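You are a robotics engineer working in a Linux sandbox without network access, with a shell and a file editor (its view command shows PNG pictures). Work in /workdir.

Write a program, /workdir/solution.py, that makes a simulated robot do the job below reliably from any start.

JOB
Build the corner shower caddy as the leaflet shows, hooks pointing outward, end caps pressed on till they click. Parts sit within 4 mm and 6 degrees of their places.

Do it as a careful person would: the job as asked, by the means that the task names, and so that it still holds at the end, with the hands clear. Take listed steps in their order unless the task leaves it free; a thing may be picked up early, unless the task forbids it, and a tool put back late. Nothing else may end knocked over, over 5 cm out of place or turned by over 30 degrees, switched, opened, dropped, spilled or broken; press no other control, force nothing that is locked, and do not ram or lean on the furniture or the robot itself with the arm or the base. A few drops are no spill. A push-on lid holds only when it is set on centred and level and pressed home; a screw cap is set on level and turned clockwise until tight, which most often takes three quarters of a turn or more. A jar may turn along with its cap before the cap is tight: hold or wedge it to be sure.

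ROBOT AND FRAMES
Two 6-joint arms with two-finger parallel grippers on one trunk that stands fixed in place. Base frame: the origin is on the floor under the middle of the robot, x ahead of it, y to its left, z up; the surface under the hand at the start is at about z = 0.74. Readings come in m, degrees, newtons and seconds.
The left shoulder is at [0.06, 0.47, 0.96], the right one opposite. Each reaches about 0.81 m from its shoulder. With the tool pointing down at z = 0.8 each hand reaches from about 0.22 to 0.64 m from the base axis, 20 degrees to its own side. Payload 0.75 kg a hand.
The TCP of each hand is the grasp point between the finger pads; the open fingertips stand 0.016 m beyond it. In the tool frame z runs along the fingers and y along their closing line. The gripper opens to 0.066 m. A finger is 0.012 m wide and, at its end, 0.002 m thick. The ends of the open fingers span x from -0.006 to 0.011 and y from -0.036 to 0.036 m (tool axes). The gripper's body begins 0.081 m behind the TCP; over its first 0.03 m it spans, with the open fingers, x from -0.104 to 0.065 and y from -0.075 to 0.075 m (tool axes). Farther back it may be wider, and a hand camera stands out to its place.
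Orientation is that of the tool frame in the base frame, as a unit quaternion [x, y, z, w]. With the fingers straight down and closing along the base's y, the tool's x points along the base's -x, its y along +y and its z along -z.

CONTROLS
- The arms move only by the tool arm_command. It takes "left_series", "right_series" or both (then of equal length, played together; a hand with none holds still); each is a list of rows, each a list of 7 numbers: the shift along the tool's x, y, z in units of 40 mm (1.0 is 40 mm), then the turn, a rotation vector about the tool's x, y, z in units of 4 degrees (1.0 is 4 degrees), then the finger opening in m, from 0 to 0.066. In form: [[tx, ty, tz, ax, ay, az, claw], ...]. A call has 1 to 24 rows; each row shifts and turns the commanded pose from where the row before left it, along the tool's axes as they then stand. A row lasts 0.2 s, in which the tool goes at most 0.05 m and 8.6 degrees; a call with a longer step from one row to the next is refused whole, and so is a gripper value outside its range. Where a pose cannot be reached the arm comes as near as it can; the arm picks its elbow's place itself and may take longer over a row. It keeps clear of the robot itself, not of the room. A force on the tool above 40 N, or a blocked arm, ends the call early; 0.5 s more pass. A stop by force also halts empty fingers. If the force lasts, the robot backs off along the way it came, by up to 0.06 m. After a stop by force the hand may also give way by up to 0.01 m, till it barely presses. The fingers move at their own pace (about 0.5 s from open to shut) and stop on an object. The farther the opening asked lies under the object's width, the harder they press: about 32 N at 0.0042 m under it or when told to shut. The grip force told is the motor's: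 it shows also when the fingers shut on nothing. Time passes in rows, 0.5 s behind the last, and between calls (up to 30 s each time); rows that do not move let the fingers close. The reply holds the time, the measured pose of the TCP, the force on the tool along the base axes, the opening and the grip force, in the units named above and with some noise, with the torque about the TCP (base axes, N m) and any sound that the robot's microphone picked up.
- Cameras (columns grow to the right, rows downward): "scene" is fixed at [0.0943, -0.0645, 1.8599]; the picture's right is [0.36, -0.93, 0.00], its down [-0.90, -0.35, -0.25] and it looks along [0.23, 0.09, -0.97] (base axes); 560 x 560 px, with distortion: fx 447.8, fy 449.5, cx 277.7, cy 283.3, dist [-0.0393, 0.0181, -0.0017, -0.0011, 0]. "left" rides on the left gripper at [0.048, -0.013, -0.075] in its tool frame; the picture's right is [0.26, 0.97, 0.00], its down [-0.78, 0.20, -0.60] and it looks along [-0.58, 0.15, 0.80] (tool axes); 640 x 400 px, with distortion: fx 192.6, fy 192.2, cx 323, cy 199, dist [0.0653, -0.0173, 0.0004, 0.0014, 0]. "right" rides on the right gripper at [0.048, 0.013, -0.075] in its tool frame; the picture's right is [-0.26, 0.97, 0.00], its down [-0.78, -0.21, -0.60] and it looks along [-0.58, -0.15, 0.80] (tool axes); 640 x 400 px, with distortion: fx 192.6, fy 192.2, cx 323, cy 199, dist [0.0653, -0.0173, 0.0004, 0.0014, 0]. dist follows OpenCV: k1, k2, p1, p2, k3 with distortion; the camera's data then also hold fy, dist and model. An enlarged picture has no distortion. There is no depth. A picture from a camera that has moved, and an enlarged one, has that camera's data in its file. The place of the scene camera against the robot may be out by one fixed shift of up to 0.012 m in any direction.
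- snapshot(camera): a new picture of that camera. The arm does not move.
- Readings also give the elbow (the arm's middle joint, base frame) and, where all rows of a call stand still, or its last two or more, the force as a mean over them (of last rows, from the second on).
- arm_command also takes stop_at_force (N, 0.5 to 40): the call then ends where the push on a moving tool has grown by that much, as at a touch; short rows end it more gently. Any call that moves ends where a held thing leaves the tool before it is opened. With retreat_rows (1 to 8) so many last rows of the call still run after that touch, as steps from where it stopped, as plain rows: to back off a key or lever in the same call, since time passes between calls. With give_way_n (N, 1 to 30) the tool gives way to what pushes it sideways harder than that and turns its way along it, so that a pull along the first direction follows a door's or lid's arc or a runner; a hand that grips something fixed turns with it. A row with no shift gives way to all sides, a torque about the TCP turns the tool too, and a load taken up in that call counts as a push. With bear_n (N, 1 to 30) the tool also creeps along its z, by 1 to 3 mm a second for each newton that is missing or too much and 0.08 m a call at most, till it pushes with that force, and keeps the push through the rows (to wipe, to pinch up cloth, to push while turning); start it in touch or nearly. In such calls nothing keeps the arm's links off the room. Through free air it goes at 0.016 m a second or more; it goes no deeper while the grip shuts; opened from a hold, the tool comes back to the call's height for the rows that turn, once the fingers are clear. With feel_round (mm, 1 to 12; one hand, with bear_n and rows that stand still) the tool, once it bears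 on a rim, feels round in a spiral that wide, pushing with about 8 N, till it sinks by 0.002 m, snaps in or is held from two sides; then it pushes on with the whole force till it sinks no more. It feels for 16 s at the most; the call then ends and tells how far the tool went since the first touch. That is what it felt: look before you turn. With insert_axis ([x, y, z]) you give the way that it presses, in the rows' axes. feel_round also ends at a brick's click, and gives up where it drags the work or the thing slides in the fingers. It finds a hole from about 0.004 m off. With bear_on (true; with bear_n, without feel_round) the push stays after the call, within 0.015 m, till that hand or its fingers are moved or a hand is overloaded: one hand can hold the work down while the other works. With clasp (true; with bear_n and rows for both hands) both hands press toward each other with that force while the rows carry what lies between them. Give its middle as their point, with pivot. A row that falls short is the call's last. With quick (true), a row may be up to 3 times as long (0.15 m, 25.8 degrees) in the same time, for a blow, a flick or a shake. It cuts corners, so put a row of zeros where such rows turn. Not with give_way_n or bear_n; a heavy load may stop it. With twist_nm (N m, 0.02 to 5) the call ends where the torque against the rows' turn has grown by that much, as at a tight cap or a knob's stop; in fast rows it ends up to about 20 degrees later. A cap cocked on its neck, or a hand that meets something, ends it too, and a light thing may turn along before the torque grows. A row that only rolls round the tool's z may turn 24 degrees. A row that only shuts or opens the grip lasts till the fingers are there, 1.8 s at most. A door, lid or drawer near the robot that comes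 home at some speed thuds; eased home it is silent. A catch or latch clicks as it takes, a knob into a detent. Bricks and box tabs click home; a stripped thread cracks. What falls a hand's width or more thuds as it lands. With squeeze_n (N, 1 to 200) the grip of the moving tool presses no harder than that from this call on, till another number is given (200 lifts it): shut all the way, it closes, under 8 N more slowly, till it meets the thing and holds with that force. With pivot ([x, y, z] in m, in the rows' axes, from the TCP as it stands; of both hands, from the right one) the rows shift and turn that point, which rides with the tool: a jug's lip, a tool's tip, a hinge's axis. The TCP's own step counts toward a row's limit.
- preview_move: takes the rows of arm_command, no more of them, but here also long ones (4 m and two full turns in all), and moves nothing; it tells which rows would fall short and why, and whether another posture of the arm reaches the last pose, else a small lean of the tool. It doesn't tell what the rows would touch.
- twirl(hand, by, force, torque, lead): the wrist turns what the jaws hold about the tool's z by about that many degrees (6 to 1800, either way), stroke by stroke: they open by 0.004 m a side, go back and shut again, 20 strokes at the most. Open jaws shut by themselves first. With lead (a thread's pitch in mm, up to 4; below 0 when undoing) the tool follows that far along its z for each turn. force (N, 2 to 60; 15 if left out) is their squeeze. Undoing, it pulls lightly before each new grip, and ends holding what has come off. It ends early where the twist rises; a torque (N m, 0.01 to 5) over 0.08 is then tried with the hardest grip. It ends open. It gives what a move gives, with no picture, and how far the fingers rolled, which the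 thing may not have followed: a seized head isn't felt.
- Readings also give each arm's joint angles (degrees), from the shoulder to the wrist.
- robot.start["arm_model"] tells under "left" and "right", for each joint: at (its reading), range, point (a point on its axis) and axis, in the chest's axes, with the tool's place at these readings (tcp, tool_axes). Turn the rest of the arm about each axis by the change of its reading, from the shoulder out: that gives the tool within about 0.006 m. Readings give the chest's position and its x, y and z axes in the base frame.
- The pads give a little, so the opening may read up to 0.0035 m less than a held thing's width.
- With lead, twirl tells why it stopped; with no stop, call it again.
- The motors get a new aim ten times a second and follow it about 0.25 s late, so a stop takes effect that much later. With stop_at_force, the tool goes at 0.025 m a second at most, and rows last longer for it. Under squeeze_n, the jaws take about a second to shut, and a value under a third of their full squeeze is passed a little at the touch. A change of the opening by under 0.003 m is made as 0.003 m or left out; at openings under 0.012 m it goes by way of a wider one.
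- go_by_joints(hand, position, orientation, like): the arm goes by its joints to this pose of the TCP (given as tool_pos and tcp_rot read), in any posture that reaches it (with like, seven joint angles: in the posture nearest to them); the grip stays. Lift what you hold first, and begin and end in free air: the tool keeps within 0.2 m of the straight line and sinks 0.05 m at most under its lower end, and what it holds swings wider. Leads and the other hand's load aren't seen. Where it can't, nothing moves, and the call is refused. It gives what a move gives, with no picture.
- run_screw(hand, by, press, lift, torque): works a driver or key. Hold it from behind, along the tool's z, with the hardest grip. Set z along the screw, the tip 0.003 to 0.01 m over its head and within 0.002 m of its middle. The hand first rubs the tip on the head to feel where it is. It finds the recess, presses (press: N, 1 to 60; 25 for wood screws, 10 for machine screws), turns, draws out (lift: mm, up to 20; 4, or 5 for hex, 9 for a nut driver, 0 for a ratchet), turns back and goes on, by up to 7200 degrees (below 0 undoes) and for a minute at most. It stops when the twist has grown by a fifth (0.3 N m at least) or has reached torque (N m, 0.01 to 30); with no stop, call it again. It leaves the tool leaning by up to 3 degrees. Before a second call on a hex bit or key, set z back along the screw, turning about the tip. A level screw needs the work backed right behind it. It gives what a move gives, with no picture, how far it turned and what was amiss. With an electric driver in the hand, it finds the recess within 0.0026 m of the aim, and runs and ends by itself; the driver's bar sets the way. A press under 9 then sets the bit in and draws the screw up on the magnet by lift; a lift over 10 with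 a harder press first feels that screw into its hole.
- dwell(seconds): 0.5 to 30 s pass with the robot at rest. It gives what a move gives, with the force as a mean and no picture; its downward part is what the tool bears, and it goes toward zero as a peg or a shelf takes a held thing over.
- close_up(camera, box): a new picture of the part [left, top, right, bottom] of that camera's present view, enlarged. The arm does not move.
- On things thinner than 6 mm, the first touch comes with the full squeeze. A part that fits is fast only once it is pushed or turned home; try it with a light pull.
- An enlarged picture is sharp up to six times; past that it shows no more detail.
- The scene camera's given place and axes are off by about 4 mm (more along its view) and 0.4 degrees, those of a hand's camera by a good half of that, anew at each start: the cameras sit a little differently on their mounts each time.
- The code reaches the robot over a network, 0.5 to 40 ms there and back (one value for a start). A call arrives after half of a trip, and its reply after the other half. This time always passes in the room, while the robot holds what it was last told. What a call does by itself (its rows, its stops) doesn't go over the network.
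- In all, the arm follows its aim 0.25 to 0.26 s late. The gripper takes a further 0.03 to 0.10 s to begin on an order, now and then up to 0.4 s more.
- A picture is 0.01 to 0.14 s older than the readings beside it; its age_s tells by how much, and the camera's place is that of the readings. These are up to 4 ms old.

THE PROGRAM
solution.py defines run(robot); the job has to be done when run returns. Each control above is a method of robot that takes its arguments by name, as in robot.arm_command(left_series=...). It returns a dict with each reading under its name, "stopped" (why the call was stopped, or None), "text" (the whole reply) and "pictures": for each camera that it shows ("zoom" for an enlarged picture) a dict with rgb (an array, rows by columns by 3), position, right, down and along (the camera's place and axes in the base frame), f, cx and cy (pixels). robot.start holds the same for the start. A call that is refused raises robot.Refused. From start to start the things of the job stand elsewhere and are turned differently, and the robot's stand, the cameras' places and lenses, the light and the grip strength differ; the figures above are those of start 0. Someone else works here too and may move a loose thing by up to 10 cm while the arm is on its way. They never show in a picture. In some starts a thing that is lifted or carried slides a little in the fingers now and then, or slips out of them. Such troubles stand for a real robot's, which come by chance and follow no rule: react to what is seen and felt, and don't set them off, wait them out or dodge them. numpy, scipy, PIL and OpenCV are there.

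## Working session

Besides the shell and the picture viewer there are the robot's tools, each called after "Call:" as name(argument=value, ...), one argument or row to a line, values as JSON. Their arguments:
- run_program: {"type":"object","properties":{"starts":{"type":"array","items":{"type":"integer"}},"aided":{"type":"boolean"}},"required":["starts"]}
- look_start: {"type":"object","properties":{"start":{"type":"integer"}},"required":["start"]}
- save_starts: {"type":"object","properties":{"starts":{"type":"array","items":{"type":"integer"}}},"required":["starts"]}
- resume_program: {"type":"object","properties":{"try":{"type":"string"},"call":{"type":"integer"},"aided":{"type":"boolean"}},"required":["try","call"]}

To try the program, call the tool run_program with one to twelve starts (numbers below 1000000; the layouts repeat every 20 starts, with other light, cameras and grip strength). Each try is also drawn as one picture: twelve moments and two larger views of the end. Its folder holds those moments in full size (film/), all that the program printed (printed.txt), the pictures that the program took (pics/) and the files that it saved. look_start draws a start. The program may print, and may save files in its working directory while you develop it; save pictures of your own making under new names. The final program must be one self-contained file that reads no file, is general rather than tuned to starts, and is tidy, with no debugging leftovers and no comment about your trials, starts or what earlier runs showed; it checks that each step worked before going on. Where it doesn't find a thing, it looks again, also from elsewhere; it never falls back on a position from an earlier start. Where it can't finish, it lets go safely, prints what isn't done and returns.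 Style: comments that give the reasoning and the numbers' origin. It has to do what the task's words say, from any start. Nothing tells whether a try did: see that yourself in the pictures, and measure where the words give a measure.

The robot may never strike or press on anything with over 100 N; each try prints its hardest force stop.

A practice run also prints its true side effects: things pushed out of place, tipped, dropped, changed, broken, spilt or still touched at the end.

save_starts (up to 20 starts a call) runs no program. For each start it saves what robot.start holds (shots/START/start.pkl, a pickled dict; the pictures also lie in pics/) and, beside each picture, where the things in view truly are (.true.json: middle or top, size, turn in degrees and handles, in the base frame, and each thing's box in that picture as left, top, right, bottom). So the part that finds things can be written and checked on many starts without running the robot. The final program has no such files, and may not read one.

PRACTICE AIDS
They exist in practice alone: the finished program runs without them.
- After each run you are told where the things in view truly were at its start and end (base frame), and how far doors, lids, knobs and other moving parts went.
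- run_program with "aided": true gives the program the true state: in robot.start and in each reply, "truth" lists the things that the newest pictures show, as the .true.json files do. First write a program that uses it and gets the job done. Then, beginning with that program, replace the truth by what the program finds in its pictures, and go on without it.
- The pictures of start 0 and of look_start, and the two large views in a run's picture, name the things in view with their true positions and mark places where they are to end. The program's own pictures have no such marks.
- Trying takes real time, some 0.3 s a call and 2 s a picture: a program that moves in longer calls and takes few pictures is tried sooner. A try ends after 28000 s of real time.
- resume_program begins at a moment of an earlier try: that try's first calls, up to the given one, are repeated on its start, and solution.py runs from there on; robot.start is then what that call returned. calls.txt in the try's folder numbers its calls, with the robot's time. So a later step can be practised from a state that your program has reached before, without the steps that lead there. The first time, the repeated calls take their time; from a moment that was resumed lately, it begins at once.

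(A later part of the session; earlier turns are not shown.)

```bash
cd /workdir && sed -n 900,1250p solution.py
```

```text
# ---------------------------------------------------------------------------
# The table top: what lies where, as the cameras on the hands tell it
# ---------------------------------------------------------------------------

class Thing(Body):
    """A part of the kit or a holder. It looks the same after a turn by its period (0: any turn)."""

    def __init__(self, estimate, name, solids, period=360):
        super().__init__(estimate, solids)
        self.name, self.period, self.colour = name, period, solids[0].colour
        self.cloud = surface(solids, 4)
        self.middle, self.size = self.cloud.mean(0), np.cbrt(np.ptp(self.cloud, 0).prod())
        self.height = max(solid.vertices[:, 2].max() for solid in solids) / MM
        self.likenesses = [turn("z", angle) for angle in range(0, 360, period or 15)]
        self.known = self.fallen = False
        self.seats = []  # (parent, pose) where it was last taken from and was to go
        self.loosen(np.zeros(6))

    @property
    def bottom(self):
        return apply(self.T, self.cloud)[:, 2].min()

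    def loosen(self, sigma):
        """A thing's doubt is given along the room's axes, however it lies."""
        R = np.kron(np.eye(2), self.T[:3, :3])
        self.estimate.cov[self.slot, self.slot] += R.T @ np.diag(sigma ** 2 + 1e-12) @ R

    def rests(self, lean=25):
        """The ways it can stand or lie, upright first: on those faces from which such a lean lifts its middle."""
        hull, found = ConvexHull(np.concatenate([solid.vertices for solid in self.solids]) - self.middle), []
        leans = np.array([(turn("z", angle) @ turn("x", lean))[:3, 2] for angle in range(0, 360, 30)])
        for *down, depth in sorted(hull.equations, key=lambda plane: (plane[2] > -0.999, -plane[3])):
            if any(apply(turned, down) @ rest[2, :3] < -0.8 for rest in found for turned in self.likenesses):
                continue
            R = Rotation.align_vectors([-UP], [down])[0].as_matrix()
            steady = (hull.points @ R.T @ leans.T).min(0).max() < depth + 0.1 * MM
            twin = self.name == "soap" and down[2] > 0.5  # it is the same both ways up
            if steady and not twin and (depth > -0.04 or not found):
                found.append(pose(-depth * UP - R @ self.middle, R))
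        return found


def deviation(thing, T, goal):
    """How far a thing at T is from a goal: sideways and up or down in mm, and its lean and turn in degrees."""
    error = inv(goal) @ T
    return np.abs([length(error[:2, 3]) / MM, error[2, 3] / MM, tilt_of(error),
                   wrap(yaw_of(error), thing.period) if thing.period else 0.0])


def aimed(point, heading, tilt):
    """The tool at a point, its fingers leaning from straight down towards the heading by the tilt.
    The camera is then behind and under the fingers."""
    return pose(point) @ turn("z", heading) @ turn("y", 180 - tilt)


def gap_to(obstacles, points, most):
    """The gap (mm) between these points and the obstacles, as far as it matters."""
    return min(obstacles.query(points, distance_upper_bound=most * MM)[0].min() / MM, most)


def room(obstacles, points, most=25.0):
    """The gap (mm) between these points and the obstacles or the table."""
    return min(gap_to(obstacles, points, most), (points[:, 2].min() - TABLE_Z) / MM)


def outline(view, bodies, colour=None):
    """A mask of the pixels that the bodies cover, or only their parts that have about the given colour."""
    mask = np.zeros(view.valid.shape, np.uint8)
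    for body in bodies:
        T = inv(view.T) @ body.T
        for solid in body.solids:
            corners = apply(T, solid.vertices)
            corners = view.pixels(corners[corners[:, 2] > 2 * MM])
            if len(corners) > 2 and (colour is None or length(tone(solid.colour) - tone(colour)) < 0.55):
                cv2.fillConvexPoly(mask, cv2.convexHull(np.round(corners).astype(np.int32)), 1)
    return mask > 0


def resemblance(contrast, colour):
    """0 to 1: how well tones, taken against that of the table, suit a colour."""
    weight = np.array([0.5, 1, 1])  # brightness changes with the light, hue much less
    wanted = (tone(0.9 * np.array(colour)) - tone(TABLE_COLOUR)) * weight
    return np.clip(1.2 - length(contrast * weight - wanted) ** 2 / (0.7 * wanted @ wanted), 0, 1)


CELL = 0.004
PLAN = np.stack(np.meshgrid(np.arange(0.15, 0.8, CELL), np.arange(-0.68, 0.68, CELL), [TABLE_Z],
                            indexing="ij"), -1)[:, :, 0]


def stencil(points):
    """The cells inside the outline round these points, in a patch that has the origin in its middle."""
    cells = np.round(points[:, 1::-1] / CELL).astype(np.int32)
    reach = np.abs(cells).max() + 4
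    return cv2.fillConvexPoly(np.zeros((2 * reach + 1,) * 2, np.uint8), cv2.convexHull(cells + reach), 1)


def footprint(points, margin):
    """The cells of the table's plan within a margin (mm) of the outline round these points."""
    outside = np.ones(PLAN.shape[:2], np.uint8)
    cells = np.round((points - PLAN[0, 0])[:, 1::-1] / CELL).astype(np.int32)
    cv2.fillConvexPoly(outside, cv2.convexHull(cells), 0)
    return cv2.distanceTransform(outside, cv2.DIST_L2, 5) * CELL <= margin * MM


class Bench:
    def __init__(self, robot):
        self.robot, self.estimate, self.things = robot, Estimate(), []
        self.left, self.right = self.arms = [Arm(robot, side, self.estimate) for side in ("left", "right")]
        self.hook_shelf = self.add("hook shelf", hook_shelf_solids())
        self.soap_shelf = self.add("soap shelf", soap_shelf_solids())
        self.base = self.add("base", base_solids())
        self.soap_pan = self.add("soap pan", pan_solids(85, 20, BLUE), 180)
        self.drip_pan = self.add("drip pan", pan_solids(110, 22, BLACK), 180)
        self.pot = self.add("brush pot", pot_solids(), 0)
        self.soap = self.add("soap", soap_solids(), 180)
        self.grid = self.add("drain grid", grid_solids(), 180)
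        self.board = self.add("board", board_solids())
        self.rack = self.add("rack", rack_solids(), 180)
        self.hooks = [self.add("hook", hook_solids()) for _ in range(2)]
        self.caps = [self.add("end cap", cap_solids(), 0) for _ in range(3)]
        self.long_legs = [self.add("long leg", leg_solids(LONG_LEG), 0) for _ in range(3)]
        self.short_legs = [self.add("short leg", leg_solids(SHORT_LEG), 0) for _ in range(3)]
        self.legs, self.holders = self.long_legs + self.short_legs, [self.board, self.rack]
        self.trays = [self.base, self.hook_shelf, self.soap_shelf]
        for thing, place in zip(self.hooks + self.caps, BOARD_HOOKS + BOARD_CAPS):
            thing.put(self.board, place, spread(1, 0.3, 0.5, 2))
        self.table, self.table_tone, self.leads = np.zeros(PLAN.shape[:2], bool), {}, []

    def add(self, *description):
        self.things.append(Thing(self.estimate, *description))
        return self.things[-1]

    def known(self):
        return [thing for thing in self.things if thing.known]

    def standing(self):
        return [thing for thing in self.known() if not any(thing.rides_on(arm.hand) for arm in self.arms)]

    def other(self, arm):
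        return self.left if arm is self.right else self.right

    def photo(self, arm):
        return View(self.robot.snapshot(camera=arm.side)["pictures"][arm.side], arm.camera)

    def close_up(self, arm, points, margin=12.0):
        """An enlarged picture that takes in these points and a margin (mm) round them."""
        lens = self.robot.start["pictures"][arm.side]
        size = np.array(lens["rgb"].shape[1::-1])
        points = apply(inv(arm.camera.T), points)
        depth = np.maximum(points[:, 2:], 0.03)
        pixels = np.clip(points[:, :2] / depth * lens["f"] + [lens["cx"], lens["cy"]], 0, size)
        rim = margin * MM * lens["f"] / np.median(depth)
        # Pictures are sharp up to six times.
        box = size * np.clip(np.max((np.ptp(pixels, 0) + 2 * rim) / size), 1 / 5, 0.8)
        corner = np.clip((pixels.min(0) + pixels.max(0) - box) / 2, 0, size - box)
        reply = self.robot.close_up(camera=arm.side, box=np.round(np.r_[corner, corner + box]).astype(int).tolist())
        return View(reply["pictures"]["zoom"], arm.camera)

    def scenery(self, view):
        """All the known bodies that may show in a view."""
        return (self.known() + [arm.fingers for arm in self.arms]
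                + [arm.hand for arm in self.arms if arm.camera is not view.camera])

    def sights(self, views, wanted):
        return [(view, list(wanted), self.scenery(view)) for view in views]

    def support(self, views, things):
        """For each thing: the share of its expected edges that the views bear out, and their number."""
        found, count = sum(Lines(*sight, spacing=4.0).support() for sight in self.sights(views, things))
        return found / np.maximum(count, 1), count

    def agreement(self, views, *groups):
        """The share of a group's edges that is borne out; for several groups, the mean over those in view."""
        found, count = np.transpose([(share @ count, count.sum())
                                     for share, count in (self.support(views, group) for group in groups if group)])
        return np.average(found / (count + 4), weights=np.clip(count / 60, 0.01, 1))

    def match(self, views, wanted, *judged, reaches=(5, 2.5, 1.2), enough=0.78):
        """Fit the wanted things. While the judged ones agree badly, search for a better fit,
        by turns far and wide and close round the best so far."""
        sights, start, fits = self.sights(views, wanted), self.estimate.save(), []

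        def best_after(guess, fins=0):
            self.estimate.restore(start)
            self.grid.anchor = self.grid.anchor @ shift(fins * FIN_PITCH)
            self.estimate.fit(sights, reaches, guess)
            fits.append((self.agreement(views, *judged) - 0.02 * bool(fins), self.estimate.save()))
            return max(fits, key=lambda fit: fit[0])

        most, best = best_after(None)
        for boldness, farthest in ((1.2, np.inf), (2, 3), (2.2, np.inf), (2, 5), (2, 2)):
            if most <= enough and (most >= 0.3 or farthest == np.inf):
                self.estimate.restore(start)
                self.estimate.state = (start if farthest == np.inf else best)[0].copy()
                most, best = best_after(self.estimate.search(sights, boldness, farthest))
        if judged[0] == [self.grid]:
            # Most of its edges fit just as well a fin or two farther on. So it is also fitted
            # first by the hand that holds it alone, and then tried at each of those places.
            plain = [body for body in wanted if body is not self.grid]
            self.estimate.restore(start)
            self.estimate.fit([(view, bodies if self.grid.rides_on(view.camera.parent) else plain, others)
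                               for view, bodies, others in sights], reaches)
            most, best = best_after(self.estimate.state)
            most, best = [best_after(best[0], fins) for fins in (1, -1, 2, -2)][-1]
        self.estimate.restore(best)
        # A poor fit may be a false one, so it leaves much of the doubt.
        self.estimate.cov += np.clip((0.85 - most) / 0.4, 0, 1) ** 2 * (start[1] - best[1])
        return most

    def plan_view(self, view, image, height):
        """An image redrawn as seen from above, true to scale at a height over the table."""
        points = apply(inv(view.T), PLAN + height * UP)
        pixels = np.where(points[..., 2:] > 0.05, np.clip(view.pixels(points), -9, 9999), -9)
        return cv2.remap(image.astype(np.float32), pixels.astype(np.float32), None, cv2.INTER_LINEAR)

    @staticmethod
    def well_seen(view, points):
        """Near enough, and seen steeply enough, to tell the small parts apart."""
        rays = view.T[:3, 3] - points
        return (length(rays) < 0.52) & (unit(rays)[..., 2] > 0.6)

    def contrast(self, view):
        """Each pixel's tone against that of the bare table, and which pixels nothing known covers."""
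        free = view.valid & ~outline(view, self.scenery(view))
        tones = tone(view.slopes(0.8)[0])
        middle = (np.abs(PLAN[..., 0] - 0.48) < 0.16) & (np.abs(PLAN[..., 1]) < 0.55)
        middle &= self.plan_view(view, free, 0) > 0.99
        if middle.sum() * CELL ** 2 > 0.04:  # a close-up shows too little of the table
            self.table_tone[view.camera] = np.median(self.plan_view(view, tones, 0)[middle], 0)
        return tones - self.table_tone.get(view.camera, tone(TABLE_COLOUR)), free

    def table_top(self):
        """The cells within the outline round all the bare table seen so far."""
        bare = cv2.morphologyEx(self.table.astype(np.uint8), cv2.MORPH_OPEN, np.ones((7, 7))) > 0
        return footprint(PLAN[bare], 10) if bare.any() else bare

    def off_limits(self):
        """The cells that are not known to be table, such as the leaflet's, or are within 12 mm of such."""
        table = cv2.morphologyEx(self.table.astype(np.uint8), cv2.MORPH_CLOSE, np.ones((5, 5)))
        return cv2.erode(table, np.ones((7, 7)), borderValue=0) == 0

    def guesses(self, thing, view):
        """Patches on the table with the thing's colour and outline, and for each the poses that would suit it."""
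        contrast, free = self.contrast(view)
        plan = self.plan_view(view, resemblance(contrast, thing.colour) * free, np.median(thing.cloud[:, 2]))
        near, found = self.well_seen(view, PLAN) & self.table_top(), []
        for T in (turn("z", yaw) for yaw in range(0, thing.period or 1, 12)):
            shape = stencil(apply(T, thing.cloud)).astype(np.float32)
            border = cv2.dilate(shape, np.ones((7, 7))) - shape
            response = cv2.filter2D(plan, -1, shape / shape.sum() - 0.7 * border / border.sum(),
                                    borderType=cv2.BORDER_CONSTANT)
            peaks = near & (response > 0.25) & (response == cv2.dilate(response, np.ones((15, 15))))
            found += [(value, pose(point) @ T) for value, point in zip(response[peaks], PLAN[peaks])]
        found.sort(key=lambda guess: -guess[0])
        patches, extent = [], max(0.05, 0.8 * length(thing.cloud[:, :2]).max())
        for T in (T for value, T in found if value > 0.5 * found[0][0]):
            patch = next((patch for patch in patches if length(T[:3, 3] - patch[0][:3, 3]) < extent), None)
            if patch is None:
                patches.append([T])
            elif len(patch) < 5 and all(deviation(thing, T, other)[2:].max() > 35 for other in patch):
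                patch.append(T)
        return patches[:3]

    def group(self, thing):
        """A thing and all that stands on it."""
        return [other for other in self.things if other.rides_on(thing)]

    def lose(self, thing):
        """A thing is not where it should be. That is still the first place to look for it."""
        thing.put(None, thing.T, np.zeros(6))
        thing.fallen = thing not in (*self.holders, self.base)
        thing.seats = [(parent, T) for parent, T in thing.seats if parent and length((T - thing.T)[:2, 3]) < 0.05]
        self.leads.append((thing, np.r_[thing.T[:2, 3], max(TABLE_Z, thing.T[2, 3] - 0.04)]))
        self.mark_known(thing, False)

    def mark_known(self, thing, known=True):
        for member in self.group(thing):
            member.known = known

    def find(self, thing, arm, view):
        """Look for a thing anywhere in this wide view, and make sure of it in a close-up.
        What looks right but is partly hidden is noted as a lead for a later look."""
        start, group = self.estimate.save(), self.group(thing)
        for patch in self.guesses(thing, view):
            fits = []
            for T in patch:
                thing.put(None, T, spread(80, 0.2, 0.1, 8))
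                self.estimate.pin((view, group), 7)
                fits.append((self.match([view], group, group, reaches=(7, 4), enough=0.6), self.estimate.save()))
                self.estimate.restore(start)
            fits = [state for agreement, state in sorted(fits, key=lambda fit: -fit[0]) if agreement > 0.45]
            if fits and self.confirm(thing, arm, view, fits):
                return self.mark_known(thing)
            self.estimate.restore(start)

    def confirm(self, thing, arm, view, fits):
        self.estimate.restore(fits[0])
        group = self.group(thing)
        cloud = np.concatenate([apply(member.T, member.cloud[::3]) for member in group])
        pixels = view.pixels(apply(inv(view.T), cloud))
        columns, rows = pixels[view.inside(pixels)].astype(int).T
        if np.sum(~outline(view, [arm.fingers])[rows, columns]) < 0.95 * len(cloud):
            self.leads.append((thing, thing.T[:3, 3]))
            return False
        near, results = self.close_up(arm, cloud, 16), []
        for state in fits:
            self.estimate.restore(state)
            thing.loosen(spread(4, 0, 0, 3))
            results.append((self.match([near], self.known() + group, group), self.estimate.save()))
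            if results[-1][0] > 0.75:
                break
        agreement, state = max(results, key=lambda result: result[0])
        self.estimate.restore(state)
        # A true fit bears out about 0.85 of the edges, a look-alike up to 0.58. But the grid's fins
        # are faint from some sides, and a round thing fits many a blob.
        return agreement > (0.58 if thing is self.grid else 0.66 if thing.period else 0.73)

    def find_in_seat(self, thing, arm):
        """A thing that slips out over a seat mostly drops into it, upright or leaning, or stands beside it."""
        start, (parent, T) = self.estimate.save(), thing.seats.pop()
        view = self.close_up(arm, apply(T, thing.cloud), 25 + thing.height / 4)
        for doubt in (spread(1, 1.5, 1.5, 2), spread(4, 6, 5, 6), spread(3, 6, 14, 10), spread(18, 6, 1, 10)):
            thing.put(parent, T, doubt)
            self.match([view], self.known() + [thing], [thing], self.standing())
            if self.agreement([view], [thing]) > 0.7:
                return self.mark_known(thing)
            self.estimate.restore(start)

    def unexplained(self, thing, view):
        """From -1 to 1: how well each pixel suits a thing's colour; 0 where something known accounts for that."""
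        accounted = outline(view, self.scenery(view), thing.colour) | outline(view, [arm.fingers for arm in self.arms])
        telling = view.valid & (cv2.dilate(accounted.astype(np.uint8), np.ones((5, 5))) == 0)
        return np.float32(np.clip(5 * resemblance(self.contrast(view)[0], thing.colour) - 4, -1, 1) * telling)

    def stray_patches(self, thing, view):
        """Points behind the unexplained patches of a thing's colour and size, the nearest to where it fell first."""
        mask = cv2.morphologyEx(np.uint8(self.unexplained(thing, view) > 0.5), cv2.MORPH_CLOSE, np.ones((5, 5)))
        stats, pixels = (part[1:] for part in cv2.connectedComponentsWithStats(mask)[2:])
        rays = np.c_[(pixels - view.centre) / view.f, np.ones(len(pixels))] @ view.T[:3, :3].T
        depth = np.minimum(cast(view, self.scenery(view), pixels)[0],
                           (view.T[2, 3] - TABLE_Z) / np.maximum(-rays[:, 2], 0.1))
        points = view.T[:3, 3] + depth[:, None] * rays
        size = np.sqrt(stats[:, cv2.CC_STAT_AREA]) * depth / view.f / thing.size
        points = points[(size > 0.3) & (size < 2.2) & (depth > 0.15) & self.well_seen(view, points)]
        away = length((points - thing.T[:3, 3])[:, :2])
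        return points[np.argsort(away)][np.sort(away) < 0.4]

    def silhouette(self, thing, view, point):
        """Like unexplained, but nothing speaks against the thing where it would be hidden, or if it is a mirror."""
```

```bash
cd /workdir && sed -n 1250,1522p solution.py
```

```text
        """Like unexplained, but nothing speaks against the thing where it would be hidden, or if it is a mirror."""
        pixels = np.stack(np.meshgrid(*(np.arange(2, size, 4) for size in view.size)), -1)
        depth = cast(view, self.scenery(view), pixels.reshape(-1, 2))[0].reshape(pixels.shape[:2])
        hidden = np.float32((depth < apply(inv(view.T), point)[2]) | (thing.colour is STEEL))
        return np.maximum(self.unexplained(thing, view), cv2.resize(hidden, view.valid.shape[::-1]) - 1)

    def tumbles(self, thing, views, point):
        """Of many ways in which a thing might lie or lean with its middle near a point, the few that suit
        the views best, by its edges and by how well it fills the patch of its colour."""
        random, rests = self.estimate.random, [np.eye(4), *thing.rests(8)]
        shifts = random.normal(0, 1.5 * MM + np.ptp(thing.cloud, 0).mean() / 10, (200, 3))
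        patches = [self.silhouette(thing, view, point) for view in views]

        def leant(T, degrees):
            middle = pose(apply(T, thing.middle))
            return middle @ from_vector(np.r_[0, 0, 0, random.normal(0, degrees * DEG, 3)]) @ inv(middle) @ T

        def thrown(rest):
            T = leant(turn("z", random.uniform(0, 360)) @ rest, random.choice([2, 2, 18, 70]))
            return pose(point - apply(T, thing.middle)) @ T

        def rated(T):
            thing.put(None, T, np.zeros(6))
            edges, filling = np.zeros((2, len(shifts)))
            for view, patch in zip(views, patches):
                lines = Lines(view, [thing], spacing=8.0, probe=2.5)
                covered = 8 * np.argwhere(outline(view, [thing], thing.colour)[::8, ::8].T)
                if len(lines.points) and len(covered):
                    moves = shifts @ view.T[:3, :2] * lines.scale / MM
                    edges += lines.score(lines.pixels[:, None] + moves, 4.5) / np.sqrt(len(lines.points))
                    filling += cv2.remap(patch, np.float32(covered[:, None] + moves), None, cv2.INTER_NEAREST).sum(0)
            scores = edges * np.maximum(filling, 1)
            # Where the pictures leave it open, a thing more likely rests than leans.
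            steady = max(rest[2, :3] @ T[2, :3] for rest in rests)
            return scores.max() * (1 + 0.1 * steady ** 60), pose(shifts[scores.argmax()]) @ T

        found, best = [rated(thrown(rests[trial % len(rests)])) for trial in range(1600)], []
        for degrees in (0, 8, 4):
            found += [rated(leant(T, degrees)) for T in best for _ in range(15)]
            best = []
            for _, T in sorted(found, key=lambda guess: -guess[0]):
                if len(best) < 12 and all(deviation(thing, T, other)[2:].max() > 15 for other in best):
                    best.append(T)
        return best[:6]

    def find_fallen(self, thing, arm, view):
        """A thing that has fallen may lie anyhow, and on anything. It takes a view from each hand to tell
        where and how. The second one also tells how far along the first line of sight the thing is."""
        other, size = self.other(arm), length(thing.cloud - thing.middle).max()
        for point in self.stray_patches(thing, view)[:2]:
            self.stand_by(other, point)
            self.contrast(self.locate(other))
            line = point + np.linspace(0.1, 1.3, 25)[:, None] * size * unit(view.T[:3, 3] - point)
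            views = [self.close_up(each, line[:12], 1.3 * size / MM) for each in (arm, other)]
            if self.make_out(thing, views, line):
                return self.mark_known(thing)

    def make_out(self, thing, views, line):
        eye = views[0].T
        self.match(views, self.known(), self.standing())
        line = apply(views[0].T @ inv(eye), line)
        start, fits, seen = self.estimate.save(), [], apply(inv(views[1].T), line)
        blur = thing.size / 3 * views[1].f / seen[0, 2]
        patch = cv2.GaussianBlur(self.silhouette(thing, views[1], line[5]) + 1, (0, 0), blur)
        along = cv2.remap(patch, np.float32(views[1].pixels(seen[None])), None, cv2.INTER_LINEAR)
        point = line[np.argmax(along - np.linspace(0, 0.7, len(line)) ** 2)]  # low down is likelier
        for T in self.tumbles(thing, views, point):
            if thing is self.soap and tilt_of(T) > 90:  # it is the same both ways up
                T = T @ shift(z=thing.height) @ turn("x", 180)
            self.estimate.restore(start)
            thing.put(None, T, spread(10, 10, 10, 10))
            self.estimate.fit(self.sights(views, [thing]), (5, 4, 2.5, 1.2))
            (share,), (count,) = self.support(views, [thing])
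            fits.append(((share - 0.5) * np.sqrt(count), self.estimate.save()))
        self.estimate.restore(max(fits, key=lambda fit: fit[0])[1])
        thing.loosen(spread(2, 2, 4, 4))
        agreement = self.match(views, self.known() + [thing], [thing])
        # A small thing fits many a blob, or itself the wrong way round.
        if agreement > (0.81 if thing in self.hooks + self.caps else 0.66) and thing.bottom > TABLE_Z - 0.005:
            return True
        self.estimate.restore(start)
        return False

    def locate(self, arm):
        """Take a wide picture and work out from the known things where the hand truly is."""
        view, landmarks = self.photo(arm), self.standing()
        self.age()
        start = self.estimate.save()
        if landmarks and self.match([view], landmarks, landmarks, reaches=(7, 4, 2), enough=0.7) < 0.45:
            self.estimate.restore(start)
        return view

    def inspect(self, thing, arms, more=np.zeros((0, 3)), others=(), enough=0.72):
        """Take close looks at a thing, and at some more points, from these hands, and fit all that
        shows. The thing counts as much as all the given others. Returns the views."""
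        views = [self.close_up(arm, np.r_[apply(thing.T, thing.cloud[::5]), more]) for arm in arms]
        self.age()
        self.match(views, self.known(), [thing], [other for other in others if other is not thing], enough=enough)
        return views

    def age(self):
        """Nothing is taken to stand quite still between two looks."""
        for thing in self.standing():
            thing.loosen(spread(0.1, 0.05, 0.05, 0.1) if thing.parent else spread(0.4, 0, 0, 0.2))

    def retire(self, arm):
        """Draw the hand back to its own side, high over the table."""
        side = np.sign(arm.shoulder[1])
        T = aimed((0.34, side * 0.33, 1.03), -side * 27, 15)
        if length(T[:3, 3] - arm.hand.T[:3, 3]) > 0.04:
            self.travel(arm, T, may_ask=False)

    def stand_by(self, arm, point):
        """Keep out of the other hand's way, looking at its work from the side, and from farther off if need be."""
        obstacles, cloud = self.obstacles(), np.r_[HAND_CLOUD, finger_cloud(0)]
        posts = [aimed(point + 0.02 * UP, arm.bearing(point) - swing, 48) @ shift(-10, 0, -back)
                 for back in range(300, 551, 50) for swing in (27 * np.sign(arm.shoulder[1]), 0)]
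        T = next((T for T in posts if arm.ease(T) > -8 and room(obstacles, apply(T, cloud)) > 15), posts[0])
        if length(T[:3, 3] - arm.hand.T[:3, 3]) > 0.04:
            self.travel(arm, T, opening=0)

    def glance(self, point, tilt=None, heading=None):
        """Look at a point from a third of a metre with the nearer hand, the more slantwise the farther
        off it is. Shut fingers leave the most of the picture free. Returns the arm and its view."""
        point = np.clip(point, [0.24, -0.56, TABLE_Z], [0.72, 0.56, TABLE_Z + 0.2])  # within both arms' reach
        arm = min(self.arms, key=lambda arm: (arm.held is not None, length(point - arm.shoulder)))
        tilt = tilt or np.clip(75 * (length((point - arm.shoulder)[:2]) - 0.25), 0, 45)
        T = aimed(point, arm.bearing(point) if heading is None else heading, tilt) @ shift(10, 0, -300)
        obstacles = self.obstacles()
        while room(obstacles, apply(T, np.r_[HAND_CLOUD, finger_cloud(0)])) < 20:
            T = lifted(T, 20)
        if length(self.other(arm).hand.T[:2, 3] - T[:2, 3]) < 0.35:
            self.retire(self.other(arm))
        self.travel(arm, T, opening=0)
        return arm, self.locate(arm)

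    def scan(self, point):
        """Note where the table shows round a point, and look there for whatever is missing."""
        arm, view = self.glance(np.array(point))
        contrast, free = self.contrast(view)
        plain = free & (np.abs(contrast[..., 0]) < 0.3) & (length(contrast[..., 1:]) < 0.06)
        self.table |= (self.plan_view(view, plain, 0) > 0.7) & self.well_seen(view, PLAN)
        for thing in self.missing():
            if thing.seats and length(thing.T[:2, 3] - point[:2]) < 0.1:
                self.find_in_seat(thing, arm)
            # The seat in the base could be taken for the drip pan itself.
            if not thing.known and (self.base.known or thing is not self.drip_pan):
                self.find(thing, arm, view)
        fallen = [thing for thing in self.missing() if thing.fallen]
        if fallen:
            self.find_fallen(min(fallen, key=lambda thing: length(thing.T[:3, 3] - point)), arm, view)

    def missing(self):
        return [thing for thing in self.things if not thing.known and not thing.parent
                and (thing.fallen or thing not in self.legs)]

    def seek(self):
        """Follow the leads, then go over the whole table from there outwards, till nothing is missing."""
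        stops = [np.array([x, y, TABLE_Z]) for x in (0.3, 0.42, 0.55) for y in (0.48, 0.27, 0.06, -0.06, -0.27, -0.48)]
        first, followed = self.leads[0][1] if self.leads else stops[0], []
        while self.missing():
            leads = [point for thing, point in self.leads
                     if not thing.known and all(length(point - done) > 0.03 for done in followed)]
            if not leads and not stops:
                raise Mishap("cannot find the " + ", ".join(thing.name for thing in self.missing()))
            stops.sort(key=lambda stop: length(stop - first))
            followed.append(leads[0] if leads else stops.pop(0))
            # A little chance keeps a second search from taking the same pictures as the first.
            self.scan(followed[-1] + self.estimate.random.uniform(-0.015, 0.015, 3))
        self.leads.clear()

    def calibrate(self, arm):
        """The fingers are always in the same place, and so tell how the camera sits on its mount."""
        wide = View(self.robot.start["pictures"][arm.side], arm.camera)
        cloud = finger_cloud(arm.width)
        ends = self.close_up(arm, apply(arm.hand.T, cloud[cloud[:, 2] > -0.02]), 4)
        for view, doubt in ((wide, 3), (wide, 3), (ends, 1.5)):
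            arm.camera.loosen(spread(doubt, doubt, 0, 0))
            self.match([view], [arm.fingers], [arm.fingers], reaches=(5, 3, 1.5), enough=0.95)
        arm.camera.loosen(spread(0.3, 0.3, 0.2, 0.2))

    def survey(self):
        for x, y in ((0.5, 0.31), (0.52, 0.02), (0.35, 0.15), (0.35, 0.45)):
            self.scan((x, y, TABLE_Z))
            self.scan((x, -y, TABLE_Z))
        self.seek()
        self.sort_legs()
        for thing in self.things:
            self.table |= footprint(apply(thing.T, thing.cloud), 8)

    def sort_legs(self):
        """Tell the long legs from the short ones by trying both shapes on each peg of the rack."""
        arm, _ = self.glance(self.rack.T[:3, 3] + 0.05 * UP, 30, 0)
        view = self.close_up(arm, apply(self.rack.T, [(x, 0, z) for x in (-0.135, 0.135) for z in (0, 0.134)]))
        self.match([view], self.known(), self.known())
        doubt, start = spread(1.5, 0.3, 0.5, 0), self.estimate.save()

        def trial(leg, place):
            leg.put(self.rack, self.rack.T @ place, doubt)
            agreement = self.match([view], [leg], [leg], reaches=(4, 2), enough=0.0)
            self.estimate.restore(start)
            return agreement

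        scores = np.array([[trial(legs[0], place) for legs in (self.long_legs, self.short_legs)]
                           for place in RACK_PLACES])
        if scores.max(1).min() < 0.55:
            self.lose(self.rack)
            raise Mishap("the legs are not where the rack should have them")
        for leg, number in zip(self.legs, np.argsort(scores[:, 1] - scores[:, 0])):
            leg.put(self.rack, self.rack.T @ RACK_PLACES[number], doubt)
            leg.known = True
        self.match([view], self.known(), self.legs, enough=0.0)

    def forearm(self, arm, q):
        """Points along the axis of the forearm, which is 60 mm thick."""
        frames = arm.frames(q)
        return np.linspace(frames[2][:3, 3], frames[3][:3, 3], 16)

    def bulk(self, arm, T):
        """Clouds of points on an arm's hand and forearm, with its tool at T."""
        forearm = self.forearm(arm, arm.joints_for(T))
        return [apply(T, np.r_[HAND_CLOUD, finger_cloud(arm.width)]),
                *(forearm + step for step in 0.03 * np.r_[np.eye(3), -np.eye(3)])]

    def obstacles(self, without=None, more=()):
        """A search tree over all that stands on the table, and over some more clouds of points."""
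        clouds = [apply(thing.T, thing.cloud) for thing in self.standing() if thing is not without]
        return cKDTree(np.concatenate([np.zeros((0, 3)), *clouds, *more]))

    def travel(self, arm, T, opening=None, may_ask=True):
        """Rise, swing over at the least height that clears everything, and come down to T.
        If there is no such way, the other arm is asked to make room."""
        if arm.ease(T) < -8:
            raise Mishap(f"the {arm.side} arm cannot reach there")
        other, most, way = self.other(arm), -np.inf, None
        load = [apply(thing.T, thing.cloud) for thing in self.group(other.hand)]
        obstacles = self.obstacles(more=self.bulk(other, other.hand.T) + load)
        cloud = np.r_[HAND_CLOUD, finger_cloud(arm.width)[::3], finger_cloud(opening or arm.width)[::3]]
        if arm.held:
            cloud = np.r_[cloud, apply(inv(arm.hand.T) @ arm.held.T, arm.held.cloud[::4])]

        def rise(start, height):
            top = pose(max(0.02, height - start[2, 3]) * UP) @ start
            inward = pose(0.01 * unit((arm.shoulder - start[:3, 3]) * [1, 1, 0]))
            for _ in range(15):
                if arm.joints_for(top)[2] < LOWEST[2]:
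                    top = inward @ top
            return arm.line(start, top, 30)

        lowest = min(arm.hand.T[2, 3], T[2, 3])
        for height in np.arange(lowest, max(lowest + 0.01, 1.17), 0.025):
            up, down, least = rise(arm.hand.T, height), rise(T, height)[::-1], np.inf
            for q in np.linspace(up[-1], down[0], 2 + int(np.abs(up[-1] - down[0]).max() / 2.5)):
                least = min(least, room(obstacles, apply(arm.frames(q)[-1] @ arm.hand.offset, cloud)),
                            room(obstacles, self.forearm(arm, q), 60) - 30, arm.clearance(q))
                if least < most + 3:
                    break  # not worth the greater height
            else:
                most, way = least, [*up[1:], *down]
            if most > 19:
                break
        if most < 6 and may_ask:
            self.retire(other)
            return self.travel(arm, T, opening, may_ask=False)
        if most < 6:
            raise Mishap(f"no free way for the {arm.side} arm")
        arm.go(way, 24 if arm.held else 36, opening)
        # Sag and friction leave the hand up to 15 mm off.
        if length(arm.miss(T, PINCH[:3, 3])) > 30:
            raise arm.halted("did not get there")


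# ---------------------------------------------------------------------------
```

```bash
cd /workdir && cp solution.py backup/final_043.py && rm -rf backup/dev_043 && cp -r dev backup/dev_043 && python3 -c "import ast;ast.parse(open('solution.py').read())" && md5sum solution.py && df -h /workdir | tail -1 && du -sh runs
```

```text
5ceda478ffeb4bdf69f9498d48a7eb9e  solution.py
/dev/vda        252G   24G   58G  29% /
22G	runs
```

Call:
run_program(
  starts=[314,315,316,317,318,319,320,321],
)

```text
start 314: the program ran to its end; ended at 1334 s after 813 calls; force stops 0; side effects: none; picture: runs/043_start314/film.png
truly, at the start (base frame, m): caddy base middle [0.565, -0.002, 0.753], turned -91.0 degrees; hook shelf middle [0.577, 0.322, 0.75], turned -101.0 degrees; soap shelf middle [0.606, -0.345, 0.75], turned -90.0 degrees; long leg middle [0.391, 0.425, 0.812], turned -89.0 degrees; short leg middle [0.392, 0.375, 0.797], turned -89.0 degrees; long leg middle [0.393, 0.275, 0.812], turned -89.0 degrees; short leg middle [0.392, 0.325, 0.797], turned -89.0 degrees; long leg middle [0.393, 0.225, 0.812], turned -89.0 degrees; short leg middle [0.394, 0.175, 0.797], turned -89.0 degrees; flannel hook middle [0.394, -0.418, 0.777], turned -72.0 degrees; flannel hook middle [0.412, -0.476, 0.777], turned -72.0 degrees; drip pan middle [0.361, 0.103, 0.751], turned -1.0 degrees; soap pan middle [0.395, -0.01, 0.75], turned -25.0 degrees; drain grid middle [0.382, -0.104, 0.752], turned -13.0 degrees; rose soap middle [0.416, -0.194, 0.75], turned 15.0 degrees; brush pot middle [0.411, -0.282, 0.775], turned -112.0 degrees
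truly, at the end (base frame, m): caddy base middle [0.394, 0.003, 0.753], turned -90.0 degrees; hook shelf middle [0.39, 0.002, 0.86], turned -90.0 degrees; soap shelf middle [0.395, 0.002, 0.938], turned -90.0 degrees; long leg middle [0.36, -0.1, 0.812], turned -47.0 degrees; short leg middle [0.36, -0.101, 0.905], turned -48.0 degrees; long leg middle [0.361, 0.105, 0.812], turned -73.0 degrees; short leg middle [0.361, 0.106, 0.905], turned 163.0 degrees; long leg middle [0.464, 0.002, 0.812], turned -45.0 degrees; short leg middle [0.464, 0.003, 0.905], turned -16.0 degrees; flannel hook middle [0.294, 0.062, 0.859], turned -107.0 degrees; flannel hook middle [0.293, -0.056, 0.859], turned -73.0 degrees; drip pan middle [0.366, 0.002, 0.757], turned -90.0 degrees; soap pan middle [0.352, 0.002, 0.942], turned 90.0 degrees; drain grid middle [0.353, 0.002, 0.949], turned -91.0 degrees; rose soap middle [0.353, 0.002, 0.971], turned 90.0 degrees; brush pot middle [0.416, 0.002, 0.967], turned -9.0 degrees
Mishap: the right arm stopped in row 19 (right hand): the held thing left the tool; the commanded pose is now the measured one
Mishap: the hook cannot be handed over
Mishap: the hook cannot be handed over
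The caddy is built.

start 315: the program ran to its end; ended at 1014 s after 651 calls; force stops 0; side effects: none; picture: runs/043_start315/film.png
truly, at the start (base frame, m): caddy base middle [0.57, -0.033, 0.753], turned -95.0 degrees; hook shelf middle [0.544, 0.254, 0.75], turned -90.0 degrees; soap shelf middle [0.58, -0.337, 0.75], turned -93.0 degrees; long leg middle [0.387, 0.416, 0.812], turned -95.0 degrees; short leg middle [0.383, 0.366, 0.797], turned -95.0 degrees; long leg middle [0.375, 0.267, 0.812], turned -95.0 degrees; short leg middle [0.379, 0.316, 0.797], turned -95.0 degrees; long leg middle [0.371, 0.217, 0.812], turned -95.0 degrees; short leg middle [0.367, 0.167, 0.797], turned -95.0 degrees; flannel hook middle [0.414, -0.367, 0.777], turned -91.0 degrees; flannel hook middle [0.413, -0.427, 0.777], turned -91.0 degrees; drip pan middle [0.365, 0.079, 0.751], turned -2.0 degrees; soap pan middle [0.38, -0.014, 0.75], turned -5.0 degrees; drain grid middle [0.378, -0.098, 0.752], turned 9.0 degrees; rose soap middle [0.406, -0.177, 0.75], turned -1.0 degrees; brush pot middle [0.353, -0.259, 0.775], turned -108.0 degrees
truly, at the end (base frame, m): caddy base middle [0.402, -0.014, 0.753], turned -92.0 degrees; hook shelf middle [0.397, -0.013, 0.86], turned -92.0 degrees; soap shelf middle [0.402, -0.014, 0.938], turned -92.0 degrees; long leg middle [0.364, -0.115, 0.812], turned -73.0 degrees; short leg middle [0.364, -0.116, 0.905], turned -61.0 degrees; long leg middle [0.372, 0.09, 0.812], turned -76.0 degrees; short leg middle [0.372, 0.09, 0.905], turned 163.0 degrees; long leg middle [0.47, -0.016, 0.812], turned -47.0 degrees; short leg middle [0.471, -0.016, 0.905], turned -17.0 degrees; flannel hook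 middle [0.303, 0.049, 0.859], turned -109.0 degrees; flannel hook middle [0.298, -0.068, 0.859], turned -75.0 degrees; drip pan middle [0.374, -0.014, 0.757], turned -92.0 degrees; soap pan middle [0.361, -0.012, 0.942], turned 87.0 degrees; drain grid middle [0.363, -0.012, 0.949], turned 87.0 degrees; rose soap middle [0.362, -0.012, 0.971], turned 87.0 degrees; brush pot middle [0.422, -0.014, 0.967], turned -174.0 degrees
Mishap: the drain grid does not sit right
The caddy is built.

start 316: the program ran to its end; ended at 1080 s after 697 calls; force stops 0; side effects: none; picture: runs/043_start316/film.png
truly, at the start (base frame, m): caddy base middle [0.574, -0.011, 0.753], turned -84.0 degrees; hook shelf middle [0.56, 0.297, 0.75], turned -90.0 degrees; soap shelf middle [0.623, -0.336, 0.75], turned -87.0 degrees; long leg middle [0.42, 0.435, 0.812], turned -93.0 degrees; short leg middle [0.417, 0.385, 0.797], turned -93.0 degrees; long leg middle [0.413, 0.285, 0.812], turned -93.0 degrees; short leg middle [0.415, 0.335, 0.797], turned -93.0 degrees; long leg middle [0.41, 0.235, 0.812], turned -93.0 degrees; short leg middle [0.408, 0.185, 0.797], turned -93.0 degrees; flannel hook middle [0.412, -0.436, 0.777], turned -79.0 degrees; flannel hook middle [0.423, -0.495, 0.777], turned -79.0 degrees; drip pan middle [0.4, 0.073, 0.751], turned 0.0 degrees; soap pan middle [0.385, -0.02, 0.75], turned -7.0 degrees; drain grid middle [0.355, -0.11, 0.752], turned -15.0 degrees; rose soap middle [0.471, -0.197, 0.75], turned -18.0 degrees; brush pot middle [0.444, -0.333, 0.775], turned -107.0 degrees
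truly, at the end (base frame, m): caddy base middle [0.407, 0.0, 0.753], turned -87.0 degrees; hook shelf middle [0.402, 0.0, 0.86], turned -88.0 degrees; soap shelf middle [0.407, 0.001, 0.938], turned -87.0 degrees; long leg middle [0.378, -0.104, 0.812], turned -70.0 degrees; short leg middle [0.378, -0.103, 0.905], turned 135.0 degrees; long leg middle [0.369, 0.101, 0.812], turned -72.0 degrees; short leg middle [0.368, 0.101, 0.905], turned 167.0 degrees; long leg middle [0.476, 0.003, 0.812], turned 166.0 degrees; short leg middle [0.476, 0.003, 0.905], turned -28.0 degrees; flannel hook middle [0.304, 0.055, 0.859], turned -105.0 degrees; flannel hook middle [0.309, -0.063, 0.859], turned -71.0 degrees; drip pan middle [0.378, -0.001, 0.757], turned -87.0 degrees; soap pan middle [0.366, -0.001, 0.942], turned 92.0 degrees; drain grid middle [0.365, -0.001, 0.949], turned 93.0 degrees; rose soap middle [0.365, -0.002, 0.971], turned 92.0 degrees; brush pot middle [0.429, 0.002, 0.967], turned 2.0 degrees
The caddy is built.

start 317: the program ran to its end; ended at 1088 s after 689 calls; force stops 0; side effects: none; picture: runs/043_start317/film.png
truly, at the start (base frame, m): caddy base middle [0.595, -0.061, 0.753], turned -88.0 degrees; hook shelf middle [0.588, 0.266, 0.75], turned -94.0 degrees; soap shelf middle [0.619, -0.368, 0.75], turned -86.0 degrees; long leg middle [0.345, 0.388, 0.812], turned -80.0 degrees; short leg middle [0.353, 0.339, 0.797], turned -80.0 degrees; long leg middle [0.37, 0.24, 0.812], turned -80.0 degrees; short leg middle [0.362, 0.289, 0.797], turned -80.0 degrees; long leg middle [0.379, 0.191, 0.812], turned -80.0 degrees; short leg middle [0.388, 0.142, 0.797], turned -80.0 degrees; flannel hook middle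 [0.43, -0.429, 0.777], turned -101.0 degrees; flannel hook middle [0.419, -0.488, 0.777], turned -101.0 degrees; drip pan middle [0.412, 0.067, 0.751], turned 1.0 degrees; soap pan middle [0.406, -0.015, 0.75], turned 2.0 degrees; drain grid middle [0.401, -0.108, 0.752], turned 12.0 degrees; rose soap middle [0.44, -0.177, 0.75], turned -7.0 degrees; brush pot middle [0.39, -0.282, 0.775], turned -75.0 degrees
truly, at the end (base frame, m): caddy base middle [0.404, -0.041, 0.753], turned -92.0 degrees; hook shelf middle [0.399, -0.04, 0.86], turned -91.0 degrees; soap shelf middle [0.404, -0.04, 0.938], turned -92.0 degrees; long leg middle [0.367, -0.142, 0.812], turned -64.0 degrees; short leg middle [0.367, -0.141, 0.905], turned 165.0 degrees; long leg middle [0.472, -0.043, 0.812], turned -151.0 degrees; short leg middle [0.473, -0.043, 0.905], turned -16.0 degrees; flannel hook middle [0.304, 0.021, 0.859], turned -108.0 degrees; flannel hook middle [0.301, -0.097, 0.859], turned -74.0 degrees; drip pan middle [0.375, -0.041, 0.757], turned -92.0 degrees; soap pan middle [0.362, -0.039, 0.942], turned 88.0 degrees; drain grid middle [0.362, -0.04, 0.949], turned -92.0 degrees; rose soap middle [0.361, -0.039, 0.971], turned 88.0 degrees; brush pot middle [0.424, -0.04, 0.967], turned -136.0 degrees; end cap middle [0.473, -0.043, 0.953], turned 164.0 degrees; end cap middle [0.372, 0.063, 0.953], turned -90.0 degrees
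Mishap: the soap is not where it was
The caddy is built.

start 318: the program ran to its end; ended at 1156 s after 737 calls; force stops 0; side effects: none; picture: runs/043_start318/film.png
truly, at the start (base frame, m): caddy base middle [0.6, -0.02, 0.753], turned -104.0 degrees; hook shelf middle [0.575, 0.308, 0.75], turned -92.0 degrees; soap shelf middle [0.604, -0.339, 0.75], turned -81.0 degrees; long leg middle [0.385, 0.42, 0.812], turned -91.0 degrees; short leg middle [0.384, 0.37, 0.797], turned -91.0 degrees; long leg middle [0.382, 0.27, 0.812], turned -91.0 degrees; short leg middle [0.383, 0.32, 0.797], turned -91.0 degrees; long leg middle [0.381, 0.22, 0.812], turned -91.0 degrees; short leg middle [0.38, 0.17, 0.797], turned -91.0 degrees; flannel hook middle [0.399, -0.419, 0.777], turned -72.0 degrees; flannel hook middle [0.418, -0.476, 0.777], turned -72.0 degrees; drip pan middle [0.385, 0.089, 0.751], turned 4.0 degrees; soap pan middle [0.42, -0.014, 0.75], turned -12.0 degrees; drain grid middle [0.384, -0.109, 0.752], turned -2.0 degrees; rose soap middle [0.411, -0.187, 0.75], turned 27.0 degrees; brush pot middle [0.378, -0.279, 0.775], turned -117.0 degrees
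truly, at the end (base frame, m): caddy base middle [0.408, -0.009, 0.753], turned -91.0 degrees; hook shelf middle [0.403, -0.009, 0.86], turned -91.0 degrees; soap shelf middle [0.408, -0.009, 0.938], turned -91.0 degrees; long leg middle [0.373, -0.111, 0.812], turned -75.0 degrees; short leg middle [0.372, -0.111, 0.905], turned 149.0 degrees; long leg middle [0.375, 0.094, 0.812], turned -74.0 degrees; short leg middle [0.375, 0.095, 0.905], turned 164.0 degrees; long leg middle [0.477, -0.01, 0.812], turned -46.0 degrees; short leg middle [0.477, -0.01, 0.905], turned -16.0 degrees; flannel hook middle [0.308, 0.051, 0.859], turned -108.0 degrees; flannel hook middle [0.306, -0.067, 0.859], turned -74.0 degrees; drip pan middle [0.379, -0.008, 0.757], turned -91.0 degrees; soap pan middle [0.367, -0.009, 0.942], turned 89.0 degrees; drain grid middle [0.367, -0.008, 0.949], turned -91.0 degrees; rose soap middle [0.368, -0.008, 0.971], turned 89.0 degrees; brush pot middle [0.428, -0.008, 0.967], turned -176.0 degrees
Mishap: the soap shelf is not where it was
The caddy is built.

start 319: the program ran to its end; ended at 1213 s after 782 calls; force stops 0; side effects: none; picture: runs/043_start319/film.png
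truly, at the start (base frame, m): caddy base middle [0.596, -0.037, 0.753], turned -105.0 degrees; hook shelf middle [0.579, 0.27, 0.75], turned -99.0 degrees; soap shelf middle [0.635, -0.353, 0.75], turned -88.0 degrees; long leg middle [0.418, 0.42, 0.812], turned -92.0 degrees; short leg middle [0.416, 0.37, 0.797], turned -92.0 degrees; long leg middle [0.412, 0.27, 0.812], turned -92.0 degrees; short leg middle [0.414, 0.32, 0.797], turned -92.0 degrees; long leg middle [0.411, 0.22, 0.812], turned -92.0 degrees; short leg middle [0.409, 0.17, 0.797], turned -92.0 degrees; flannel hook middle [0.419, -0.442, 0.777], turned -110.0 degrees; flannel hook middle [0.398, -0.498, 0.777], turned -110.0 degrees; drip pan middle [0.372, 0.082, 0.751], turned 16.0 degrees; soap pan middle [0.365, -0.009, 0.75], turned 6.0 degrees; drain grid middle [0.413, -0.093, 0.752], turned -2.0 degrees; rose soap middle [0.378, -0.169, 0.75], turned 4.0 degrees; brush pot middle [0.433, -0.262, 0.775], turned -53.0 degrees
truly, at the end (base frame, m): caddy base middle [0.406, -0.004, 0.753], turned -91.0 degrees; hook shelf middle [0.401, -0.004, 0.86], turned -91.0 degrees; soap shelf middle [0.406, -0.004, 0.938], turned -91.0 degrees; long leg middle [0.37, -0.106, 0.812], turned -61.0 degrees; short leg middle [0.37, -0.106, 0.905], turned 133.0 degrees; long leg middle [0.374, 0.099, 0.812], turned -72.0 degrees; short leg middle [0.374, 0.099, 0.905], turned 164.0 degrees; long leg middle [0.475, -0.005, 0.812], turned -51.0 degrees; short leg middle [0.475, -0.006, 0.905], turned -37.0 degrees; flannel hook middle [0.306, 0.057, 0.859], turned -108.0 degrees; flannel hook middle [0.304, -0.061, 0.859], turned -74.0 degrees; drip pan middle [0.378, -0.004, 0.757], turned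 -91.0 degrees; soap pan middle [0.364, -0.002, 0.942], turned 88.0 degrees; drain grid middle [0.365, -0.003, 0.949], turned 88.0 degrees; rose soap middle [0.365, -0.003, 0.971], turned 87.0 degrees; brush pot middle [0.425, -0.004, 0.967], turned -96.0 degrees
Mishap: the brush pot is not where it was
The caddy is built.

start 320: the program ran to its end; ended at 1093 s after 704 calls; force stops 0; side effects: none; picture: runs/043_start320/film.png
truly, at the start (base frame, m): caddy base middle [0.503, -0.004, 0.753], turned -91.0 degrees; hook shelf middle [0.46, 0.277, 0.75], turned -91.0 degrees; soap shelf middle [0.468, -0.336, 0.75], turned -93.0 degrees; long leg middle [0.319, 0.445, 0.812], turned -93.0 degrees; short leg middle [0.316, 0.395, 0.797], turned -93.0 degrees; long leg middle [0.311, 0.296, 0.812], turned -93.0 degrees; short leg middle [0.314, 0.345, 0.797], turned -93.0 degrees; long leg middle [0.308, 0.246, 0.812], turned -93.0 degrees; short leg middle [0.305, 0.196, 0.797], turned -93.0 degrees; flannel hook middle [0.289, -0.371, 0.777], turned -95.0 degrees; flannel hook middle [0.283, -0.43, 0.777], turned -95.0 degrees; drip pan middle [0.329, 0.098, 0.751], turned -6.0 degrees; soap pan middle [0.286, -0.013, 0.75], turned 5.0 degrees; drain grid middle [0.338, -0.107, 0.752], turned 17.0 degrees; rose soap middle [0.275, -0.19, 0.75], turned 5.0 degrees; brush pot middle [0.322, -0.279, 0.775], turned -80.0 degrees
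truly, at the end (base frame, m): caddy base middle [0.393, 0.0, 0.753], turned -91.0 degrees; hook shelf middle [0.389, 0.0, 0.86], turned -91.0 degrees; soap shelf middle [0.393, 0.0, 0.938], turned -91.0 degrees; long leg middle [0.357, -0.102, 0.812], turned -71.0 degrees; short leg middle [0.357, -0.102, 0.905], turned 148.0 degrees; long leg middle [0.362, 0.103, 0.812], turned -72.0 degrees; short leg middle [0.361, 0.103, 0.905], turned 149.0 degrees; long leg middle [0.462, -0.002, 0.812], turned 161.0 degrees; short leg middle [0.463, -0.002, 0.905], turned -17.0 degrees; flannel hook middle [0.294, 0.061, 0.859], turned -108.0 degrees; flannel hook middle [0.291, -0.057, 0.859], turned -74.0 degrees; drip pan middle [0.365, -0.001, 0.757], turned -91.0 degrees; soap pan middle [0.352, 0.001, 0.942], turned 89.0 degrees; drain grid middle [0.353, 0.001, 0.949], turned 89.0 degrees; rose soap middle [0.353, 0.001, 0.971], turned 88.0 degrees; brush pot middle [0.414, 0.001, 0.967], turned -145.0 degrees
The caddy is built.

start 321: the program ran to its end; ended at 1168 s after 737 calls; force stops 0; side effects: none; picture: runs/043_start321/film.png
truly, at the start (base frame, m): caddy base middle [0.604, -0.019, 0.753], turned -102.0 degrees; hook shelf middle [0.618, 0.31, 0.75], turned -91.0 degrees; soap shelf middle [0.628, -0.339, 0.75], turned -99.0 degrees; long leg middle [0.424, 0.401, 0.812], turned -99.0 degrees; short leg middle [0.416, 0.352, 0.797], turned -99.0 degrees; long leg middle [0.399, 0.253, 0.812], turned -99.0 degrees; short leg middle [0.408, 0.303, 0.797], turned -99.0 degrees; long leg middle [0.391, 0.204, 0.812], turned -99.0 degrees; short leg middle [0.383, 0.155, 0.797], turned -99.0 degrees; flannel hook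 middle [0.423, -0.44, 0.777], turned -100.0 degrees; flannel hook middle [0.413, -0.499, 0.777], turned -100.0 degrees; drip pan middle [0.402, 0.06, 0.751], turned -8.0 degrees; soap pan middle [0.383, -0.031, 0.75], turned 5.0 degrees; drain grid middle [0.365, -0.112, 0.752], turned 7.0 degrees; rose soap middle [0.427, -0.197, 0.75], turned 9.0 degrees; brush pot middle [0.472, -0.292, 0.775], turned -104.0 degrees
truly, at the end (base frame, m): caddy base middle [0.416, -0.023, 0.753], turned -90.0 degrees; hook shelf middle [0.411, -0.023, 0.86], turned -90.0 degrees; soap shelf middle [0.415, -0.022, 0.938], turned -90.0 degrees; long leg middle [0.382, -0.125, 0.812], turned -71.0 degrees; short leg middle [0.382, -0.125, 0.905], turned 134.0 degrees; long leg middle [0.382, 0.08, 0.812], turned -60.0 degrees; short leg middle [0.382, 0.08, 0.905], turned 163.0 degrees; long leg middle [0.485, -0.023, 0.812], turned 149.0 degrees; short leg middle [0.485, -0.022, 0.905], turned -30.0 degrees; flannel hook middle [0.315, 0.036, 0.859], turned -107.0 degrees; flannel hook middle [0.315, -0.082, 0.859], turned -73.0 degrees; drip pan middle [0.387, -0.023, 0.757], turned -90.0 degrees; soap pan middle [0.374, -0.021, 0.942], turned 90.0 degrees; drain grid middle [0.374, -0.022, 0.949], turned 90.0 degrees; rose soap middle [0.376, -0.023, 0.971], turned 90.0 degrees; brush pot middle [0.436, -0.022, 0.967], turned -31.0 degrees
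Mishap: the base is not where it was
The caddy is built.
```

```bash
cd /workdir && md5sum solution.py backup/final_043.py && ls runs/043_start314 | head -20 && cat dev/trel.py | head -40 && for s in 314 315 316 317 318 319 320 321; do echo -n "$s snaps: "; grep -c -i snap\\b runs/043_start$s/calls.txt; done
```

```text
5ceda478ffeb4bdf69f9498d48a7eb9e  solution.py
5ceda478ffeb4bdf69f9498d48a7eb9e  backup/final_043.py
calls.txt
film
film.png
pics
printed.txt
solution.py
import sys,glob,re;sys.path.insert(0,'/workdir/dev')
import harness,numpy as np
np.set_printoptions(suppress=True,linewidth=200,precision=1)
for run in sorted(glob.glob('/workdir/runs/'+sys.argv[1]+'*')):
    D={c[0]:c for c in harness.calls(run)}
    last=None
    for l in open(run+'/log.txt'):
        if ' lower ' in l: last=l
        g=re.search(r'CHECK (drain grid|soap) \[(\S+)',l)
        if g:
            n=int(last.split()[0]);side='left' if 'left_series' in str(D[n][2])[:40] else 'right'
            P=[np.array(D[k][3][side+'_tool_pos'])*1e3 for k in (n,n+1,n+2)]
            name='drain grid' if 'grid' in g[1] else 'rose soap'
            print(run[-7:],g[1],side,re.search(r'\[[^]]*\]',last)[0],'relax',P[1]-P[0],'open',P[2]-P[1],'check',g[2])
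314 snaps: 0
315 snaps: 0
316 snaps: 0
317 snaps: 0
318 snaps: 0
319 snaps: 0
320 snaps: 0
321 snaps: 0
```

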